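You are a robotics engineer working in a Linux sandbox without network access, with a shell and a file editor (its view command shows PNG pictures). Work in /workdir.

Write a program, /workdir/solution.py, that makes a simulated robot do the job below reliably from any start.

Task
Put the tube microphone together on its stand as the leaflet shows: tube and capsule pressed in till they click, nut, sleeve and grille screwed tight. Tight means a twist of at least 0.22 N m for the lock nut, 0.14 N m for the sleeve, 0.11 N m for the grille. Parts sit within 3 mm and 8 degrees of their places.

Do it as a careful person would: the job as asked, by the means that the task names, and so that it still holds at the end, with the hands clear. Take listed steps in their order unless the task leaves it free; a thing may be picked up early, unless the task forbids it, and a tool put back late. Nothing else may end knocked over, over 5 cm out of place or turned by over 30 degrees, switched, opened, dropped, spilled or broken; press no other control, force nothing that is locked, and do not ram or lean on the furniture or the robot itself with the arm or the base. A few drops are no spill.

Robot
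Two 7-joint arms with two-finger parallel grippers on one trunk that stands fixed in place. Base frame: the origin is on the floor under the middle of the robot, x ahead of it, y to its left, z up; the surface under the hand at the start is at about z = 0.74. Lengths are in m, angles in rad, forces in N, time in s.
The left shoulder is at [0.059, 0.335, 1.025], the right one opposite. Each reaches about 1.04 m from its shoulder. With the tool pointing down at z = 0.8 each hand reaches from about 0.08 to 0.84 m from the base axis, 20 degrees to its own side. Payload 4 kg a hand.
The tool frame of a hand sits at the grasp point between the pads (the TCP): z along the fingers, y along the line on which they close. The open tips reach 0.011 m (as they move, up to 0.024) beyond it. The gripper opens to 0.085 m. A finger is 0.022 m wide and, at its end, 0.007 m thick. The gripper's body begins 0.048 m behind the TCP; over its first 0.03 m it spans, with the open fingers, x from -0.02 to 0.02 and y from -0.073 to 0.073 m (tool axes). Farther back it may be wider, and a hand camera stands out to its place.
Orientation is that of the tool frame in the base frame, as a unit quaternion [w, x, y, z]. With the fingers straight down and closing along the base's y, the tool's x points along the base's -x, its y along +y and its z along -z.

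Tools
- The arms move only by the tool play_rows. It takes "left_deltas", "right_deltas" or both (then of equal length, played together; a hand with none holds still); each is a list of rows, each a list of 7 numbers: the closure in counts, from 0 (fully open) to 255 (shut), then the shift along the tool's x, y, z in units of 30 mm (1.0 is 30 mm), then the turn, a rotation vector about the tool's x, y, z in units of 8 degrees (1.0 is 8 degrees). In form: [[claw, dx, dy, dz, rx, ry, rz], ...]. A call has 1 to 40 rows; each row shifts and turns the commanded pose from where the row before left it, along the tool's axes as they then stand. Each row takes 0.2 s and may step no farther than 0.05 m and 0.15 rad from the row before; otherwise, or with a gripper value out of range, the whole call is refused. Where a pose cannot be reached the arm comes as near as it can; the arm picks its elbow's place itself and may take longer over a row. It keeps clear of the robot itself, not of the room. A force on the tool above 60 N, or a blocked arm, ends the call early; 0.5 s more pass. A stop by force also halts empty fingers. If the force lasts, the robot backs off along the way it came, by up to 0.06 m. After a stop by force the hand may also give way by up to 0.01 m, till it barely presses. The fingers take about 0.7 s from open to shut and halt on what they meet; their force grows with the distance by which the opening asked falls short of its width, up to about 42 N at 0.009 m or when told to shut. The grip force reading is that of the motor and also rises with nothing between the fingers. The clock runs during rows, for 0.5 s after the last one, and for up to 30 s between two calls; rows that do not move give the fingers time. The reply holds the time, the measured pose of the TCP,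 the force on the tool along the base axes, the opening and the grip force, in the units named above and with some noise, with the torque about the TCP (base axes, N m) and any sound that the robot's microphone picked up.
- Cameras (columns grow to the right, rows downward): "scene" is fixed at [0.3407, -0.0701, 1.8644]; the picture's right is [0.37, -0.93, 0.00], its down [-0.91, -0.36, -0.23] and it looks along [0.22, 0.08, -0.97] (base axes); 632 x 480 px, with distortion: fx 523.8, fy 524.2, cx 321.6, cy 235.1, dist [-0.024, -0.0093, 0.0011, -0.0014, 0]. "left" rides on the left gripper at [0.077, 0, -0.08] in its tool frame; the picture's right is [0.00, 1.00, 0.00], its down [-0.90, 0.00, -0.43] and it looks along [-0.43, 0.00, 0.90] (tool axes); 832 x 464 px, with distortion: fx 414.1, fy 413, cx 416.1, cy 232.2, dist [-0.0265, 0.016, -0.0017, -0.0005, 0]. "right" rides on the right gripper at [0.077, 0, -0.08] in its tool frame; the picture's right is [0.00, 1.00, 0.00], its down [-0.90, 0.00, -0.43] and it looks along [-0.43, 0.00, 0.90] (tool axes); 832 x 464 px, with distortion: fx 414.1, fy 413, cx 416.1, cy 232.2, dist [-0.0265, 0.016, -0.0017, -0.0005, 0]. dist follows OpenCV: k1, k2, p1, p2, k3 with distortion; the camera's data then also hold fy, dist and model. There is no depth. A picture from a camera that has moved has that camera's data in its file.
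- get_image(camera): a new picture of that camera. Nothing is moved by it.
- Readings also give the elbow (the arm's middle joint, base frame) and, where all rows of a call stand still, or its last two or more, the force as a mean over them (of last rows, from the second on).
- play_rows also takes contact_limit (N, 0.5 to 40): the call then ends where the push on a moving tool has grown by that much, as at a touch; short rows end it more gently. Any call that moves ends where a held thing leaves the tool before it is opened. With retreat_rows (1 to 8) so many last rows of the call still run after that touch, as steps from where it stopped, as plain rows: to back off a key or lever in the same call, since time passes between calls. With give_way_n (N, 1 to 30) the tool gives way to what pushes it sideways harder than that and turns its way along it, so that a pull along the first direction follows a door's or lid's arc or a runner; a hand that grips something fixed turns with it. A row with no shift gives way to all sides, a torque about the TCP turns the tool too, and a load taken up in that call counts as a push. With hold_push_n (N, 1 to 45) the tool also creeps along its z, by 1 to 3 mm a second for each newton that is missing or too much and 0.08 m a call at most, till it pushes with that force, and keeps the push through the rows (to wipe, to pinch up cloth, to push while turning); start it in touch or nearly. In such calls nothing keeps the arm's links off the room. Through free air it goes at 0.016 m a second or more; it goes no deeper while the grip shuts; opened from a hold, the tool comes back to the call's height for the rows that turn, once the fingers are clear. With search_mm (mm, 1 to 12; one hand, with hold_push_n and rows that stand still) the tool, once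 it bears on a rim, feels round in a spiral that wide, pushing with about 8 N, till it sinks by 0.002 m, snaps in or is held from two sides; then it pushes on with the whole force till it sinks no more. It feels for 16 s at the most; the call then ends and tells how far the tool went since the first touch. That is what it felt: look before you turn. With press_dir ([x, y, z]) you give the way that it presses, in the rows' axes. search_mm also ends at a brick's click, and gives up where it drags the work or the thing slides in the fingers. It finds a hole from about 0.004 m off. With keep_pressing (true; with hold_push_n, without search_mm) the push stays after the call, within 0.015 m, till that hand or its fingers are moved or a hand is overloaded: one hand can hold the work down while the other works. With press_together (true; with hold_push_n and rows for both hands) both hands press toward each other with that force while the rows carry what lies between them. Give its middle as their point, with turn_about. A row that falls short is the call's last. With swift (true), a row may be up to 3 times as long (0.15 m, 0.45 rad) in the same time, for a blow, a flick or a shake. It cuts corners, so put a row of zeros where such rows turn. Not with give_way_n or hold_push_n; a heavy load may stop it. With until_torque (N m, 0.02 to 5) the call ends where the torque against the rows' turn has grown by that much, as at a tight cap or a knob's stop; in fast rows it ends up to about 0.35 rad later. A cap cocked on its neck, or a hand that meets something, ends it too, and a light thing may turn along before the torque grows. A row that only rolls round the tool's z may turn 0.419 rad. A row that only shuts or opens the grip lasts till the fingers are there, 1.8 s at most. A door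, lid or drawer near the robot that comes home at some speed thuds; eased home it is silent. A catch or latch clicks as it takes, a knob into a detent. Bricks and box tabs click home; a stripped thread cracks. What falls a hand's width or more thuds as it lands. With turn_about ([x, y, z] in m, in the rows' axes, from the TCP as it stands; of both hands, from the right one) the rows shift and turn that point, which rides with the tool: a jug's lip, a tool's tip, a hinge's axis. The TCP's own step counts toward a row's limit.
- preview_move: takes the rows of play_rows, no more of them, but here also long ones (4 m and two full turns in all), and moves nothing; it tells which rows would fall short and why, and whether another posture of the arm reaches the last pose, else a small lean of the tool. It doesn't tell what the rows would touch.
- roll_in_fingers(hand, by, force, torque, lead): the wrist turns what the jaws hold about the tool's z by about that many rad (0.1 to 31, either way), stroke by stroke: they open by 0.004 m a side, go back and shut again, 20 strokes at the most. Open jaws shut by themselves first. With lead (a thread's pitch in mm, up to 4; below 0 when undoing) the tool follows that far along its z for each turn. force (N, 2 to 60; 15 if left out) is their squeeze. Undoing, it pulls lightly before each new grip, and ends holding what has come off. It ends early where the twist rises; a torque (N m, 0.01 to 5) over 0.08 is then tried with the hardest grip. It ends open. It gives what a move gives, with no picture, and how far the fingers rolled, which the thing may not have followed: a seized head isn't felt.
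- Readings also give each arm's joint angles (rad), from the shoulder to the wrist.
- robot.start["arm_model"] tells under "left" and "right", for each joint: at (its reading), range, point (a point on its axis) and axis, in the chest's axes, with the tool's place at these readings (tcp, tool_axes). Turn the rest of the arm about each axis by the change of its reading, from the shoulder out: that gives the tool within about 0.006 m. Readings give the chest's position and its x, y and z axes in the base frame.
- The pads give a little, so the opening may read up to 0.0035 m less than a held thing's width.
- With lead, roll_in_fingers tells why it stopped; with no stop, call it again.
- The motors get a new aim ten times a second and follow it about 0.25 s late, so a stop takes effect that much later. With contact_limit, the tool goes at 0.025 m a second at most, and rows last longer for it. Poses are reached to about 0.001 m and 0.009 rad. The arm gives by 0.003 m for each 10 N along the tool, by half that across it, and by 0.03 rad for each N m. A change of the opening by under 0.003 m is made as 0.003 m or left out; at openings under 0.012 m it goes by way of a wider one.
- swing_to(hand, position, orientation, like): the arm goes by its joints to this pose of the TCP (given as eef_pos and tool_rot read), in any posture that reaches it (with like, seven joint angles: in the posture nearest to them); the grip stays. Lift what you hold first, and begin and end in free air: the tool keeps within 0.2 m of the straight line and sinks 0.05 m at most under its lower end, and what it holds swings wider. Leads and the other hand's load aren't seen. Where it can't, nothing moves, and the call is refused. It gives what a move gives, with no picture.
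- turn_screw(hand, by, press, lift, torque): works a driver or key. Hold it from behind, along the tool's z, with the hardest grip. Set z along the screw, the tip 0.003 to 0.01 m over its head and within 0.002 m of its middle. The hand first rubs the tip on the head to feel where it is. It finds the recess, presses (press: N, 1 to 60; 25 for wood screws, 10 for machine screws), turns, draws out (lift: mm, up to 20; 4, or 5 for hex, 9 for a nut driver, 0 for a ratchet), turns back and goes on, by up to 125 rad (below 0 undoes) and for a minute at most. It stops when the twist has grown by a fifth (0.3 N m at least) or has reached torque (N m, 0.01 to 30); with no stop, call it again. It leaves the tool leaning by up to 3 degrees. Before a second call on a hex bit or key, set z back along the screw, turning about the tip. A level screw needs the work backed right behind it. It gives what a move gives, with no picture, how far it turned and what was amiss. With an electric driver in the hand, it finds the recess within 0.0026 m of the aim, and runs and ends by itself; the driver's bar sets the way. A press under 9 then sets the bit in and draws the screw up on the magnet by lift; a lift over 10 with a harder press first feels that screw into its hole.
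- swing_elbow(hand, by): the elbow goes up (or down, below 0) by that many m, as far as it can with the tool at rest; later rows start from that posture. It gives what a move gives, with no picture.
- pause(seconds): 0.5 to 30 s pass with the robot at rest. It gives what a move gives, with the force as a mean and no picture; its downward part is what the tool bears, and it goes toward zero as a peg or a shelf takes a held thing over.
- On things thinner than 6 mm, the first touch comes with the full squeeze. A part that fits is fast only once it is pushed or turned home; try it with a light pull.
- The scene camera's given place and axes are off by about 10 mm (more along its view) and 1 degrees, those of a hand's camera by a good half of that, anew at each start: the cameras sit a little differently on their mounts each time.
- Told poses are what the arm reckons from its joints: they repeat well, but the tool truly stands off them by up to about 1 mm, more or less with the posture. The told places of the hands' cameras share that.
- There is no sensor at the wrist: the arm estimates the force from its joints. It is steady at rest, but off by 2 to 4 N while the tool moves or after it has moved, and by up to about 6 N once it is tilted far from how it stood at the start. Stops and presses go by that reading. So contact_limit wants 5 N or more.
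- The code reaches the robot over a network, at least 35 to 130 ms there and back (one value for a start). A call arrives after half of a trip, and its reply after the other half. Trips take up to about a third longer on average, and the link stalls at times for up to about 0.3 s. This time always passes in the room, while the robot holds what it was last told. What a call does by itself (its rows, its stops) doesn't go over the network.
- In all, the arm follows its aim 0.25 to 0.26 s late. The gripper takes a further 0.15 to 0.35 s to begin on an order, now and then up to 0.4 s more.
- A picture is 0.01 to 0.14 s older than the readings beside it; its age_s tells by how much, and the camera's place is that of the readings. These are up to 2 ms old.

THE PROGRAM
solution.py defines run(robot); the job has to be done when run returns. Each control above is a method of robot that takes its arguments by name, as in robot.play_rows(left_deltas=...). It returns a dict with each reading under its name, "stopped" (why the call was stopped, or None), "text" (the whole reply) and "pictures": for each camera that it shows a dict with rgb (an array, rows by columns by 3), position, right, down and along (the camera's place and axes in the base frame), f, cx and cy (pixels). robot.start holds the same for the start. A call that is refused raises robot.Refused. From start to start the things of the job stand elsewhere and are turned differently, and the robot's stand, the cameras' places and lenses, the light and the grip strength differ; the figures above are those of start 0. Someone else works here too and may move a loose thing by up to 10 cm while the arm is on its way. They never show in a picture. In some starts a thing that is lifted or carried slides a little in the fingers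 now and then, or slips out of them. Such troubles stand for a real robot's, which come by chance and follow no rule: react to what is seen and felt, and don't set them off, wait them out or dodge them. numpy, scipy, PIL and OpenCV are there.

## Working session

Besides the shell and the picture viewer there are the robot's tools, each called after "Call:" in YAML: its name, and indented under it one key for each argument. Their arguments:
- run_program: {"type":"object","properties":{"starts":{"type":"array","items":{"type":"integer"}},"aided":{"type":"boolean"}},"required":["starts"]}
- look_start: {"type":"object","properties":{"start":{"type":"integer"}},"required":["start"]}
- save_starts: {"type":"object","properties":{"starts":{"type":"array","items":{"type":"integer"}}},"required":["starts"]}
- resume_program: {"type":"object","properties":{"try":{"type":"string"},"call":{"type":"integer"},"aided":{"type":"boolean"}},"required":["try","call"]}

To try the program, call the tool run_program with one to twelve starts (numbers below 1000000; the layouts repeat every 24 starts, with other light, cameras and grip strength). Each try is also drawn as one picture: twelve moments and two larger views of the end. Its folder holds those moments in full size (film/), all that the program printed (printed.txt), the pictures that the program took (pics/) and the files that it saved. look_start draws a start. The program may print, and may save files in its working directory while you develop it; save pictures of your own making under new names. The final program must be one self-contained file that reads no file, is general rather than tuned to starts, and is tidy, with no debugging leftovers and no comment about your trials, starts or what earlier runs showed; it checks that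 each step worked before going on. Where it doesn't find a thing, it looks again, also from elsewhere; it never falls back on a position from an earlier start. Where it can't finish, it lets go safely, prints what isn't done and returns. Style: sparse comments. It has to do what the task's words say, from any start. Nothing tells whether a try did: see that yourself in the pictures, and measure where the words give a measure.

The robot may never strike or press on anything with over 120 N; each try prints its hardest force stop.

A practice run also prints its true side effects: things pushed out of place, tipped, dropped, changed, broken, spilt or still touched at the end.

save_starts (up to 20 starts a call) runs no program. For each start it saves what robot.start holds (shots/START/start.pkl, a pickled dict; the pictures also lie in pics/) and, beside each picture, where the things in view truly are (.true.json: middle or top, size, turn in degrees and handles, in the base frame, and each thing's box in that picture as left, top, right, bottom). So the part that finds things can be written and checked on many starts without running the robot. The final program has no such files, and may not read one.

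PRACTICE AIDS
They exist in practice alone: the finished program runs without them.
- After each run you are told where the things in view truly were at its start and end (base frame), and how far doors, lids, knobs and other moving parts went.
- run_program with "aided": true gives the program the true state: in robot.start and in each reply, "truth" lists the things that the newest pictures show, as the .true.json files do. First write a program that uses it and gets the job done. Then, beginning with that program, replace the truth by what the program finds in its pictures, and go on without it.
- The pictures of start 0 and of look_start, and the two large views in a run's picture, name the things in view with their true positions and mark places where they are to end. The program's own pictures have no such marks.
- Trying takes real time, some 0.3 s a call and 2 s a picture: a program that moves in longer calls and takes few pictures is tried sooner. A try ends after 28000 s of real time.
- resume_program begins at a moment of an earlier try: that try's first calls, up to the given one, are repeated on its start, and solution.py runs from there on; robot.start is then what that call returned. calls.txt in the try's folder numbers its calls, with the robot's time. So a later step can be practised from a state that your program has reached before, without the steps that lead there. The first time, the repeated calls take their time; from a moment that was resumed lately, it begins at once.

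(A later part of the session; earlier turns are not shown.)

```bash
cd /workdir; cat src/20_shapes.py; cat src/30_vision.py
```

```text
# ---------------------------------------------------------------- shapes of the things (sizes in mm)

class Shape:
    """Sharp edges, curved skin, coloured spots and solids of a thing in its own frame."""

    def __init__(self, step=2.0, contrast=1.0):
        self.step, self.contrast = step, contrast
        self.edges, self.skin, self.spots = np.zeros((0, 6)), np.zeros((0, 6)), np.zeros((0, 7))
        self.solids, self.hull = Solids(), Solids()

    @property
    def points(self):
        return np.vstack([self.edges, self.skin])[:, :3]

    def _add(self, name, points, ways, at, *extra):
        rows = np.c_[apply(at, points.reshape(-1, 3) * MM), ways.reshape(-1, 3) @ at[:3, :3].T]
        rows = np.c_[rows, np.tile(extra, (len(rows), 1))]
        setattr(self, name, np.vstack([getattr(self, name), rows]))
        return self

    def join(self, other, at):
        for name in ("edges", "skin", "spots"):
            rows = getattr(other, name)
            rows = np.c_[apply(at, rows[:, :3]), rows[:, 3:6] @ at[:3, :3].T, rows[:, 6:]]
            setattr(self, name, np.vstack([getattr(self, name), rows]))
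        self.solids += other.solids.at(at)
        self.hull += other.hull.at(at)
        return self

    def squeezed(self, way, share):
        """The shape pressed together along a direction."""
        shape, change = Shape(self.step, self.contrast), np.eye(3) - (1 - min(share, 1)) * np.outer(way, way)
        shape.edges, shape.skin = (np.c_[rows[:, :3] @ change, rows[:, 3:]] for rows in (self.edges, self.skin))
        shape.solids = self.solids
        return shape

    def _along(self, a, b, step=None):
        a, b = np.array(a, float), np.array(b, float)
        count = max(1, round(norm(b - a) / (step or self.step)))
        return a + (np.arange(count)[:, None] + 0.5) / count * (b - a)

    def _round(self, count):
        angle = np.arange(count) * 2 * np.pi / count
        return np.c_[np.cos(angle), np.sin(angle), np.zeros(count)]

    def solid(self, middle, half, is_round=False, at=np.eye(4), opaque=True):
        piece = Solids.one(at @ frame(np.array(middle) * MM), np.array(half) * MM, is_round)
        self.hull += piece
        if opaque:
            self.solids += piece
        return self

    def circle(self, r, z, at=np.eye(4)):
        out = self._round(max(12, round(2 * np.pi * r / self.step)))
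        return self._add("edges", out * r + Z * z, np.cross(Z, out), at)

    def line(self, *corners, at=np.eye(4)):
        for a, b in zip(corners, corners[1:]):
            points = self._along(a, b)
            self._add("edges", points, np.tile(unit(np.subtract(b, a)), (len(points), 1)), at)
        return self

    def rectangle(self, x0, x1, y, z, at=np.eye(4)):
        return self.line((x0, -y, z), (x1, -y, z), (x1, y, z), (x0, y, z), (x0, -y, z), at=at)

    def turned(self, *profile, at=np.eye(4), colour=None, outline=True):
        """The surface swept by a profile of (r, z) points that runs with the outside to its right."""
        for a, b in zip(profile, profile[1:]):
            dr, dz = unit(np.subtract(b, a))
            for r, z in self._along(a, b) if outline and abs(dz) > 0.05 else ():
                out = self._round(60)
                self._add("skin", out * r + Z * z, out * dz - Z * dr, at)
            for r, z in self._along(a, b, 2 * self.step) if colour is not None else ():
                out = self._round(max(4, round(np.pi * r / self.step)))
                self._add("spots", out * r + Z * z, out * dz - Z * dr, at, colour)
        return self

    def rod(self, r, z0, z1, at=np.eye(4), colour=None, rims=(0, 1), opaque=True):
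        for k in rims:
            self.circle(r, (z0, z1)[k], at)
        self.turned((r, z0), (r, z1), at=at, colour=colour)
        return self.solid((0, 0, (z0 + z1) / 2), (r, r, (z1 - z0) / 2), True, at, opaque)

    def face(self, r0, r1, z, colour, at=np.eye(4)):
        """A flat ring; it faces up where r0 > r1."""
        return self.turned((r0, z), (r1, z), at=at, colour=colour)

    def stripe(self, a, b, normal, colour, at=np.eye(4)):
        points = self._along(a, b, 2 * self.step)
        return self._add("spots", points, np.tile(normal, (len(points), 1)), at, colour)

    def block(self, x0, x1, y, z0, z1, at=np.eye(4), colour=None):
        self.rectangle(x0, x1, y, z0, at).rectangle(x0, x1, y, z1, at)
        for a, b in itertools.product((x0, x1), (-y, y)):
            self.line((a, b, z0), (a, b, z1), at=at)
        if colour is not None:
            for a in self._along([x0], [x1], 2 * self.step)[:, 0]:
                self.stripe((a, -y, z1), (a, y, z1), Z, colour, at)
        return self.solid(((x0 + x1) / 2, 0, (z0 + z1) / 2), ((x1 - x0) / 2, y, (z1 - z0) / 2), at=at)

    def star(self, outer, inner, half):
        """Cords that zigzag between six outer and six inner points, each given as (r, z)."""
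        corners = [turn(Z * k * 30 * DEG) @ np.insert((inner, outer)[k % 2], 1, 0) for k in range(13)]
        for a, b in zip(corners, corners[1:]):
            aside = unit(np.cross(Z, b - a)) * half
            self.line(a + aside, b + aside).line(a - aside, b - aside)
        return self

    def bend(self, r, z, radius, first, last, at=np.eye(4), colour=None):
        """A rounded rim: an arc about (r, z), swept round the axis."""
        angle = np.linspace(first, last, round((last - first) / 9) + 1) * DEG
        count = max(24, round(2 * np.pi * (r + radius) / self.step))
        out = self._round(count)
        for k, a in enumerate(angle):
            normal = (out * np.cos(a) + Z * np.sin(a)) @ turn(Z * k * 2.4)
            self._add("skin", (out * r + Z * z) @ turn(Z * k * 2.4) + normal * radius, normal, at)
        profile = np.c_[r + radius * np.cos(angle), z + radius * np.sin(angle)][::5]
        return self.turned(*profile, at=at, colour=colour, outline=False)


def beside(x):
    return frame((x * MM, 0, 0))


BLACK, GREY, BRASS, TEAL, RED, WOOD, PALE, MIRROR, BARE = range(9)
POST, SOCKET, DISC = 65, -61, 13
SCREEN = frame((0, 0, 0.1657), turn(Y * 90 * DEG))
BOARD = spin(Y, -63 * DEG)
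DRAWING = BOARD @ frame((0.046, -0.154, 0))
CUP = (Shape().rod(26.8, 0, 25.2, colour=BLACK).circle(25.2, 25.2).face(26, 0, 25.2, BLACK).face(0, 26, 0, BLACK)
       .bend(41.8, 2.7, 2.8, -180, 180, colour=BLACK))
EYE = (Shape().block(POST - 12.7, POST + 12.7, 12.8, 0, 11.5, colour=BLACK).rectangle(POST - 5.9, POST + 5.9, 5.9, 11.5)
       .rectangle(POST - 5.9, POST + 5.9, 5.9, 0).block(41, POST - 12.7, 6.7, 0, 11.5).star((42.1, 5.4), (27.9, 12.1), 1.13))
GAUZE = (Shape(3).bend(42.9, 0, 4.1, -180, 180).face(40, 0, 1, BLACK).face(0, 40, -1, BLACK)
         .solid((0, 0, 0), (44, 44, 1), True))
STEM = Shape(3).block(-3, 3, 6.1, 0, 41).rod(6.2, 41, 120, colour=BLACK, rims=(0,))
NUT_HOLE = Shape(0.8).circle(4.3, 0)
# Of the parts that are not round: the round piece, its place and its greatest slant, and the rest.
PIECES = {"mount": (CUP, np.eye(4), 60, EYE), "filter": (GAUZE, SCREEN, 90, STEM)}

SHAPES = {
    "base": Shape(2.5).rod(89.8, 1.5, 9.3, beside(DISC))
    .turned((86, 12), (0, 16), at=beside(DISC), colour=BLACK, outline=False)
    .solid((DISC, 0, 6), (87.5, 87.5, 6), True).solid((DISC, 0, 8), (84, 84, 8), True, opaque=False)
    .rod(15.1, 16.2, 24.6).rod(6.15, 25, 33.7, rims=(1,))
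    .rod(10, 14.5, 36, beside(POST)).block(POST - 5, POST + 5, 5, 36, 45.4).rod(3.6, 45.4, 56, beside(POST), rims=(1,))
    .block(SOCKET - 7.7, SOCKET + 7.7, 11.7, 15.3, 39).rectangle(SOCKET - 3.6, SOCKET + 3.6, 6.7, 39),
    "ring": Shape(1.5).rod(14.35, 0.4, 8.9, colour=RED).circle(7.4, 9.8).circle(7.4, 0.2)
    .face(14, 7.4, 10, RED).face(7.4, 14, 0, RED).solid((0, 0, 5), (13, 13, 5), True),
    "mount": Shape().join(CUP, np.eye(4)).join(EYE, np.eye(4)).solid((0, 0, 4.5), (45, 45, 4.5), True, opaque=False),
    "nut": Shape(1.5).rod(13.9, 0.5, 16, colour=MIRROR, rims=(0,)).circle(13.05, 17.7).circle(4.3, 0)
    .face(12, 0, 17.7, MIRROR).face(5, 13, 0, MIRROR).solid((0, 0, 16.5), (13, 13, 1.2), True),
    "body": Shape().rod(23.05, 1.55, 29.45).rod(23.05, 29.45, 33.1, colour=BLACK, rims=(1,))
    .rod(23.05, 33.1, 35.55, rims=(1,)).rod(19.6, 37.2, 43.5, colour=BRASS).circle(18.15, 45.5)
    .circle(6.85, 45.5).face(18, 7, 46, BRASS).face(0, 21, 0, MIRROR).solid((0, 0, 22.7), (17.5, 17.5, 22.7), True),
    "tube": Shape(1.2, 0.55).rod(5.2, 0, 14, rims=(), opaque=False).rod(10.45, 9, 43.2, rims=(0,), opaque=False)
    .rod(6.05, 14.6, 38.6, colour=GREY, rims=()).rod(8.9, 14.15, 15.1, rims=()).rod(8.9, 38.15, 39.1, rims=())
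    .circle(8.9, 14.65).circle(8.9, 38.6).turned((10, 44.8), (7.9, 51.7), colour=GREY).circle(10, 44.8).circle(7.9, 51.7)
    .solid((0, 0, 45.8), (9.4, 9.4, 1), True).solid((0, 0, 48.2), (7.9, 7.9, 3.5), True)
    .solid((0, 0, 51), (7, 7, 6), True, opaque=False),
    "sleeve": Shape().rod(22.95, 0.1, 76.95, colour=TEAL).circle(20.3, 0).rod(19.8, 78.2, 84.2, colour=BRASS, rims=(0,))
    .circle(18.2, 86).circle(4.85, 86).face(18, 5, 86, BRASS).face(0, 19, 0, BLACK)
    .solid((0, 0, 82), (17.5, 17.5, 4), True),
    "capsule": Shape(1.2).rod(3.7, 0.5, 6, rims=(0,)).rod(11.95, 7.95, 19.65, colour=BRASS)
    .rod(11.95, 19.65, 22.4, rims=(1,)).rod(11.95, 22.4, 27.6, colour=BRASS, rims=(1,)).circle(10.9, 29).circle(9.77, 29)
    .face(4, 11, 6, BRASS).face(11, 0, 29, BRASS).solid((0, 0, 17.5), (10.6, 10.6, 11.5), True),
    "grille": Shape().rod(23, 0.1, 12.2).circle(20.3, 0.1).rod(22.7, 12.2, 39.7, colour=GREY, rims=())
    .bend(4.5, 39.7, 18.2, 0, 90, colour=GREY).face(0, 19, 0, BLACK).solid((0, 0, 46), (17, 17, 7), True)
    .solid((0, 0, 50), (14, 14, 8), True, opaque=False),
    "filter": Shape(3).join(STEM, np.eye(4)).join(GAUZE, SCREEN).solid((0, 0, 0), (47, 47, 4), True, SCREEN, opaque=False),
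    "holder": Shape(4).block(-175, 35, 35, 0, 24, colour=WOOD).circle(6.8, 24, beside(-148))
    .circle(4.7, 24, beside(-85)),
    "leaflet": Shape(8).block(0, 297, 210, -4, 0, BOARD, PALE).solid((148.5, 0, -86), (148.5, 210, 86), at=BOARD)
    .rectangle(96, 185, 202, 0, BOARD).rectangle(7, 274, 101, 0, BOARD).line((7, 0, 0), (274, 0, 0), at=BOARD)
    .stripe((-10, -210, 0), (-10, 210, 0), Z, BARE).stripe((-30, -210, 0), (-30, 210, 0), Z, BARE)
    .stripe((-50, -210, 0), (-50, 210, 0), Z, BARE).circle(35, 0, DRAWING).face(34, 2, 0, BLACK, DRAWING)
    .solid((-7, 0, 10), (11, 210, 10), opaque=False),
}


def fingertip(width):
    """How far the tips reach beyond the TCP at an opening."""
    return 0.05715 * np.sqrt(1 - ((width / 2 - 0.005) / 0.05715) ** 2) - 0.0322


def pads(width):
    """The finger pads in the tool frame."""
    shape, tip = Shape(1.5), fingertip(width) / MM
    for side in (1, -1):
        inner, outer, root = side * (width / MM / 2 + 0.3), side * (width / MM / 2 + 6.7), tip - 37.5
        shape.line((11, outer, tip - 16), (11, outer, tip - 5)).line((11, inner, root), (11, outer, root))
        shape.line((-11, inner, root + 3), (-11, inner, tip - 5)).line((-6, inner, tip), (6, inner, tip))
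        shape.stripe((11, (inner + outer) / 2, root), (11, (inner + outer) / 2, tip - 5), X, BLACK)
    return shape


# ---------------------------------------------------------------- seeing

def lookup(image, uv):
    uv = np.asarray(uv, np.float32)
    flat = uv.reshape(-1, 2)
    padded = np.zeros(((len(flat) // 1000 + 1) * 1000, 2), np.float32)
    padded[:len(flat)] = flat
    values = cv2.remap(image, padded.reshape(-1, 1000, 2), None, cv2.INTER_LINEAR)
    return values.reshape(len(padded), -1)[:len(flat)].reshape(uv.shape[:-1] + image.shape[2:])


def blur(image, sigma):
    return cv2.GaussianBlur(image, (0, 0), sigma)


def gradients(image):
    gx, gy = (cv2.Sobel(image, cv2.CV_32F, k, 1 - k, scale=1 / 8) for k in (1, 0))
    return (gx * gx).mean(2), (gy * gy).mean(2), (gx * gy).mean(2)


def doubled(normal):
    return np.c_[normal[:, 0] ** 2 - normal[:, 1] ** 2, 2 * normal[:, 0] * normal[:, 1]]


def ramp(value, low, high):
    return np.clip((value - low) / (high - low), 0, 1)


def paints(rgb, table):
    """How much each pixel looks like each of the colours, going by its ratio to the table's."""
    ratio = np.log((rgb + 4) / (table + 4))
    light, red, yellow = ratio.mean(2), ratio[..., 0] - ratio[..., 1], ratio[..., 1] - ratio[..., 2]
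    plain = ramp(np.abs(red), 0.2, 0.12) * ramp(yellow, 0.3, 0.15)
    cool, glare = ramp(red + 2 * yellow, -0.06, -0.13), ramp(light, 0.3, 0.45)
    maps = {
        BLACK: plain * ramp(light, -0.45, -0.7),
        GREY: plain * np.maximum(ramp(light, -0.35, -0.6), cool) * ramp(light, -1.7, -1.3),
        BRASS: np.maximum(ramp(yellow, 0.25, 0.45) * ramp(red, 0.45, 0.3), glare * 0.7),
        TEAL: ramp(red, -0.15, -0.28),
        RED: ramp(red, 0.3, 0.45),
        WOOD: ramp(np.abs(red - 0.21), 0.12, 0.07) * ramp(np.abs(yellow - 0.22), 0.16, 0.1) * ramp(light, -1, -0.7),
        PALE: np.maximum(plain * cool * ramp(light, -0.9, -0.6), glare),
    }
    maps[MIRROR], maps[BARE] = maps[PALE], 1 - maps[PALE]
    return [(255 * maps[colour]).astype(np.uint8) for colour in sorted(maps)]


class View:
    """A picture with its camera's pose and maps of its sharp edges and its colours."""

    def __init__(self, picture, mount=np.eye(4), blockers=Solids(), table=None):
        axes = np.array([picture["right"], picture["down"], picture["along"]]).T
        self.told = frame(picture["position"], turn(turn_of(axes)))
        self.tool, self.mount, self.blockers, self.table = self.told @ inv(CAMERA), mount, blockers, table
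        self.focal = np.array([picture["f"], picture.get("fy", picture["f"])])
        self.centre = np.array([picture["cx"], picture["cy"]])
        self.lens = np.array(picture.get("dist", np.zeros(5)), float)
        self.rgb = blur(picture["rgb"].astype(np.float32), 0.7)
        self.size = np.array(self.rgb.shape[1::-1])
        xx, yy, xy = gradients(self.rgb)
        broad = gradients(blur(self.rgb, 2.5))
        self.noise = max(float(np.median(np.sqrt(xx + yy))), 0.3)
        sharp = np.maximum(np.sqrt(xx + yy) - np.sqrt(broad[0] + broad[1]), 0)
        self.edgy = sharp ** 2 / (sharp ** 2 + (2 * self.noise + 0.6) ** 2)
        # Edge directions as doubled angles, so that light-dark and dark-light count alike.
        self.field = np.dstack([xx - yy, 2 * xy]) * (self.edgy / (xx + yy + 1e-6))[..., None]
        self.sigma, self.soft, self.paints = None, None, None

    @property
    def pose(self):
        return self.told @ self.mount

    def soft_field(self, sigma):
        if sigma != self.sigma:
            soft = blur(self.field, sigma) * np.hypot(1, sigma / 1.2).astype(np.float32)
            self.sigma, self.soft = sigma, soft / np.maximum(np.hypot(soft[..., :1], soft[..., 1:]), 1)
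        return self.soft

    def table_colour(self):
        points = table_points(0.02, TABLE)
        return np.median(lookup(self.rgb, self.pixels(points[self.visible(points, Solids(), Solids())])), 0)

    def looks_like(self, colour, points):
        self.paints = self.paints or paints(self.rgb, self.table)
        return lookup(self.paints[colour], self.pixels(points)) / np.float32(255)

    def pixels(self, points):
        q = apply(inv(self.pose), points)
        a, b = (q[..., k] / np.maximum(q[..., 2], 1e-3) for k in (0, 1))
        k1, k2, p1, p2 = self.lens[:4]
        rr = np.minimum(a * a + b * b, 2)
        gain = 1 + k1 * rr + k2 * rr * rr
        return np.stack([a * gain + 2 * p1 * a * b + p2 * (rr + 2 * a * a),
                         b * gain + p1 * (rr + 2 * b * b) + 2 * p2 * a * b], -1) * self.focal + self.centre

    def inside(self, uv, border=4):
        return ((uv > border) & (uv < self.size - border)).all(-1)

    def visible(self, points, own, others, margin=-0.2 * MM):
        eye = self.pose[:3, 3]
        keep = np.flatnonzero(self.inside(self.pixels(points)))
        for solids, grow in ((own, -0.4 * MM), (self.blockers, 1.0 * MM), (others, margin)):
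            keep = keep[~solids.hide(points[keep], eye, grow)]
        return keep

    def outline(self, shape, pose, others=Solids()):
        """Visible edge points of a shape: place, pixel, normal in the picture and pixels moved per metre."""
        eye = apply(inv(pose), self.pose[:3, 3])
        sight = unit(shape.edges[:, :3] - eye)
        across = np.cross(shape.edges[:, 3:], sight)
        grazed = np.abs((unit(shape.skin[:, :3] - eye) * shape.skin[:, 3:]).sum(1)) < 0.055
        rows = np.vstack([np.c_[shape.edges[:, :3], unit(across)][norm(across) > 0.15], shape.skin[grazed]])
        points = apply(pose, rows[:, :3])
        keep = self.visible(points, shape.solids.at(pose), others)
        keep = keep[np.argsort(keep * 0.618 % 1)]
        uv, cell = self.pixels(points[keep]), max(shape.step * MM * self.focal[0] / norm(eye), 1.5)
        once = np.unique(np.round(uv / cell) @ (1, 4096), return_index=True)[1]  # edges that coincide count once
        keep, uv = keep[once], uv[once]
        points, normal = points[keep], rows[keep, 3:] @ pose[:3, :3].T
        slope = np.stack([self.pixels(points + 1e-5 * axis) - uv for axis in (X, Y, Z)], 1) / 1e-5
        run = np.einsum("ni,nik->nk", np.cross(normal, points - self.pose[:3, 3]), slope)
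        return points, uv, unit(run[:, ::-1] * [1, -1]), slope

    def nearest_edges(self, uv, normal, reach):
        """Signed distance in pixels to the likeliest edge along each normal, and how much it counts."""
        steps = np.arange(-np.ceil(reach * 2) - 3, np.ceil(reach * 2) + 4) / 2
        line = uv[:, None] + steps[:, None] * normal[:, None]
        side = normal[:, None, ::-1] * [1, -1]
        profile = sum(lookup(self.rgb, line + k * side) for k in (-1, 0, 1)) / 3
        rise = np.sqrt(((profile[:, 2:] - profile[:, :-2]) ** 2).mean(2))
        before, here, after = rise[:, :-2], rise[:, 1:-1], rise[:, 2:]
        where = steps[2:-2] + 0.25 * (before - after) / np.minimum(before - 2 * here + after, -1e-6)
        agree = np.maximum((lookup(self.field, line[:, 2:-2]) * doubled(normal)[:, None]).sum(2), 0) ** 2
        agree *= (here >= before) & (here > after)
        best = (agree * np.sqrt(here) * np.exp(-(steps[2:-2] / reach) ** 2)).argmax(1)
        rows = np.arange(len(uv))
        return np.clip(where[rows, best], -reach - 1, reach + 1), agree[rows, best]


def edge_terms(view, shape, pose, others, reach):
    """Edge misfits of a shape in a view, their weights, the points, and how a point's shift changes its misfit."""
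    points, uv, normal, slope = view.outline(shape, pose, others)
    misfit, weight = view.nearest_edges(uv, normal, reach)
    weight = weight / (1 + (misfit / (0.6 * reach)) ** 2) ** 2
    return misfit, weight, points, np.einsum("nik,nk->ni", slope, normal)


def levers(points, pull, about):
    """Change of each misfit for a shift along, and a turn about, the axes of a frame."""
    return np.c_[pull @ about[:3, :3], np.cross(points - about[:3, 3], pull) @ about[:3, :3]]


def refine(shape, pose, views, spread, about=None, others=Solids(), reaches=(3, 2, 2, 1.5, 1.5)):
    """Fits a pose to the edges. spread tells how far it may be off along and about the axes of a frame."""
    about = frame(pose[:3, 3]) if about is None else about
    spread = np.asarray(spread, float)
    first, step, support = inv(about) @ pose, np.zeros(6), 0.0
    for reach in reaches:
        terms = [edge_terms(view, shape, pose, others, reach) for view in views]
        misfit, weight, points, pull = (np.concatenate(column) for column in zip(*terms))
        lever = levers(points, pull, about @ frame(step[:3] * spread[:3])) * spread
        step += np.linalg.solve((lever.T * weight) @ lever + np.eye(6), (lever.T * weight) @ misfit - step)
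        pose = about @ nudge(step * spread) @ first
        support = weight.sum() / (len(weight) + 10) / shape.contrast
    return pose, support


def grid(reach, step, axes=(X, Y)):
    line = np.arange(-round(reach / step), round(reach / step) + 1) * step
    return np.array(list(itertools.product(line, repeat=len(axes)))) @ np.array(axes)


def sample(count, most):
    """At most so many evenly spread indices, and how many each stands for."""
    return np.linspace(0, count - 1, min(most, count)).astype(int), max(count / most, 1)


def edge_scores(view, shape, pose, shifts, others, sigma, most=160):
    """For each shift of the pose, how well the picture's edges agree with the shape's, summed; and their count."""
    points, _, normal, _ = view.outline(shape, pose, others)
    pick, share = sample(len(points), most)
    found = lookup(view.soft_field(sigma), view.pixels(points[pick] + shifts[:, None]))
    return np.einsum("snk,nk->s", found, doubled(normal[pick])) * share, len(points)


def peaks(shape, poses, views, shifts, others=Solids(), sigma=1.5, most=160, count=3):
    """The best few of the poses with their shifts, each some way from the others, and their scores."""
    scores = []
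    for pose in poses:
        sums, counts = zip(*(edge_scores(view, shape, pose, shifts, others, sigma, most) for view in views))
        scores.append(sum(sums) / (sum(counts) + 10))
    scores, found = np.array(scores), []
    marks = (shape.edges if len(shape.edges) else shape.skin)[:, :3]
    marks = marks[sample(len(marks), 8)[0]]
    marks = np.array([apply(pose, marks) for pose in poses])[:, None] + shifts[:, None]
    while len(found) < count and scores.max() > -1:
        k, j = np.unravel_index(scores.argmax(), scores.shape)
        found.append((shifted(poses[k], shifts[j]), scores[k, j]))
        scores[norm(marks - marks[k, j]).max(-1) < 2.1 * MM] = -1
    return found


def seek(*arguments, **options):
    return peaks(*arguments, **options, count=1)[0]


def turned_about(pose, point, angles):
    return [frame(point) @ spin(Z, angle) @ frame(-point) @ pose for angle in angles]


def unblocked(view):
    view = copy.copy(view)
    view.blockers = Solids()
    return view


def find_fingers(views):
    """Roughly how a hand's camera sits, from where its views have the open fingers against the table."""
    fingers, shifts = pads(OPEN), grid(28 * MM, 2 * MM, (Z,))[:, None] + grid(16 * MM, MM)
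    scores = np.zeros(shifts.shape[:2])
    for view, (k, layer) in itertools.product(map(unblocked, views), enumerate(shifts)):
        trial = view, fingers, view.tool, -layer @ view.pose[:3, :3].T, Solids()
        scores[k] += edge_scores(*trial, 3)[0] * colour_scores(*trial)[0]
    return views[0].mount @ frame(shifts.reshape(-1, 3)[scores.argmax()])


def calibrate(views, base, mount):
    """How a hand's camera truly sits, from its views of the open fingers and of the stand base.

    Each view may be a little off by itself, as the arm's told poses are.
    Also gives the base's pose, and how well it fits in all the views and in the last.
    """
    shape, fingers, errors = SHAPES["base"], pads(OPEN), np.zeros((len(views), 6))
    views, bare = [copy.copy(view) for view in views], [unblocked(view) for view in views]
    for view in views:
        view.mount = mount
    base = seek(shape, [base], views, grid(0.036, 0.002), sigma=4)[0]
    turns = turned_about(base, apply(base, X * DISC * MM), np.arange(120) * 3 * DEG)
    base = seek(shape, turns, views, grid(0.002, 0.002), sigma=3, most=600)[0]
    spread = np.r_[0.02, 0.02, 0.001, 2e-4, 2e-4, 0.2, np.repeat([0.008, 0.012] + [4e-4, 6e-4] * len(views), 3)]
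    for reach in (8, 8, 6, 4, 3, 2, 2, 1.5, 1.5, 1.5):
        level = np.r_[0, 0, TABLE - base[2, 3], np.cross(base[:3, 2], Z)[:2], 0]
        right = np.r_[level, -mount[:3, 3], -turn_of(mount[:3, :3]), -errors.ravel()] / spread
        normal, supports = np.eye(len(spread)), []
        for k, (view, open_view) in enumerate(zip(views, bare)):
            view.mount, open_view.mount = mount @ nudge(errors[k]), mount
            for seen, thing, pose in ((open_view, fingers, view.tool), (view, shape, base)):
                misfit, weight, points, pull = edge_terms(seen, thing, pose, Solids(), reach)
                lever = np.zeros((len(misfit), 2 + len(views), 6))
                lever[:, 1] = -levers(points, pull, seen.pose)
                if thing is shape:
                    lever[:, 0], lever[:, 2 + k] = levers(points, pull, frame(base[:3, 3])), lever[:, 1]
                    supports.append((weight.sum(), len(weight) + 3))
                else:
                    weight = weight / len(views)
                lever = lever.reshape(-1, len(spread)) * spread
                normal, right = normal + (lever.T * weight) @ lever, right + (lever.T * weight) @ misfit
        step = (np.linalg.solve(normal, right) * spread).reshape(-1, 6)
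        base = frame(base[:3, 3] + step[0, :3], turn(step[0, 3:]) @ base[:3, :3])
        mount, errors = mount @ nudge(step[1]), errors + step[2:]
    agreeing, count = np.transpose(supports)
    return mount, base, agreeing.sum() / count.sum(), agreeing[-1] / count[-1]
```

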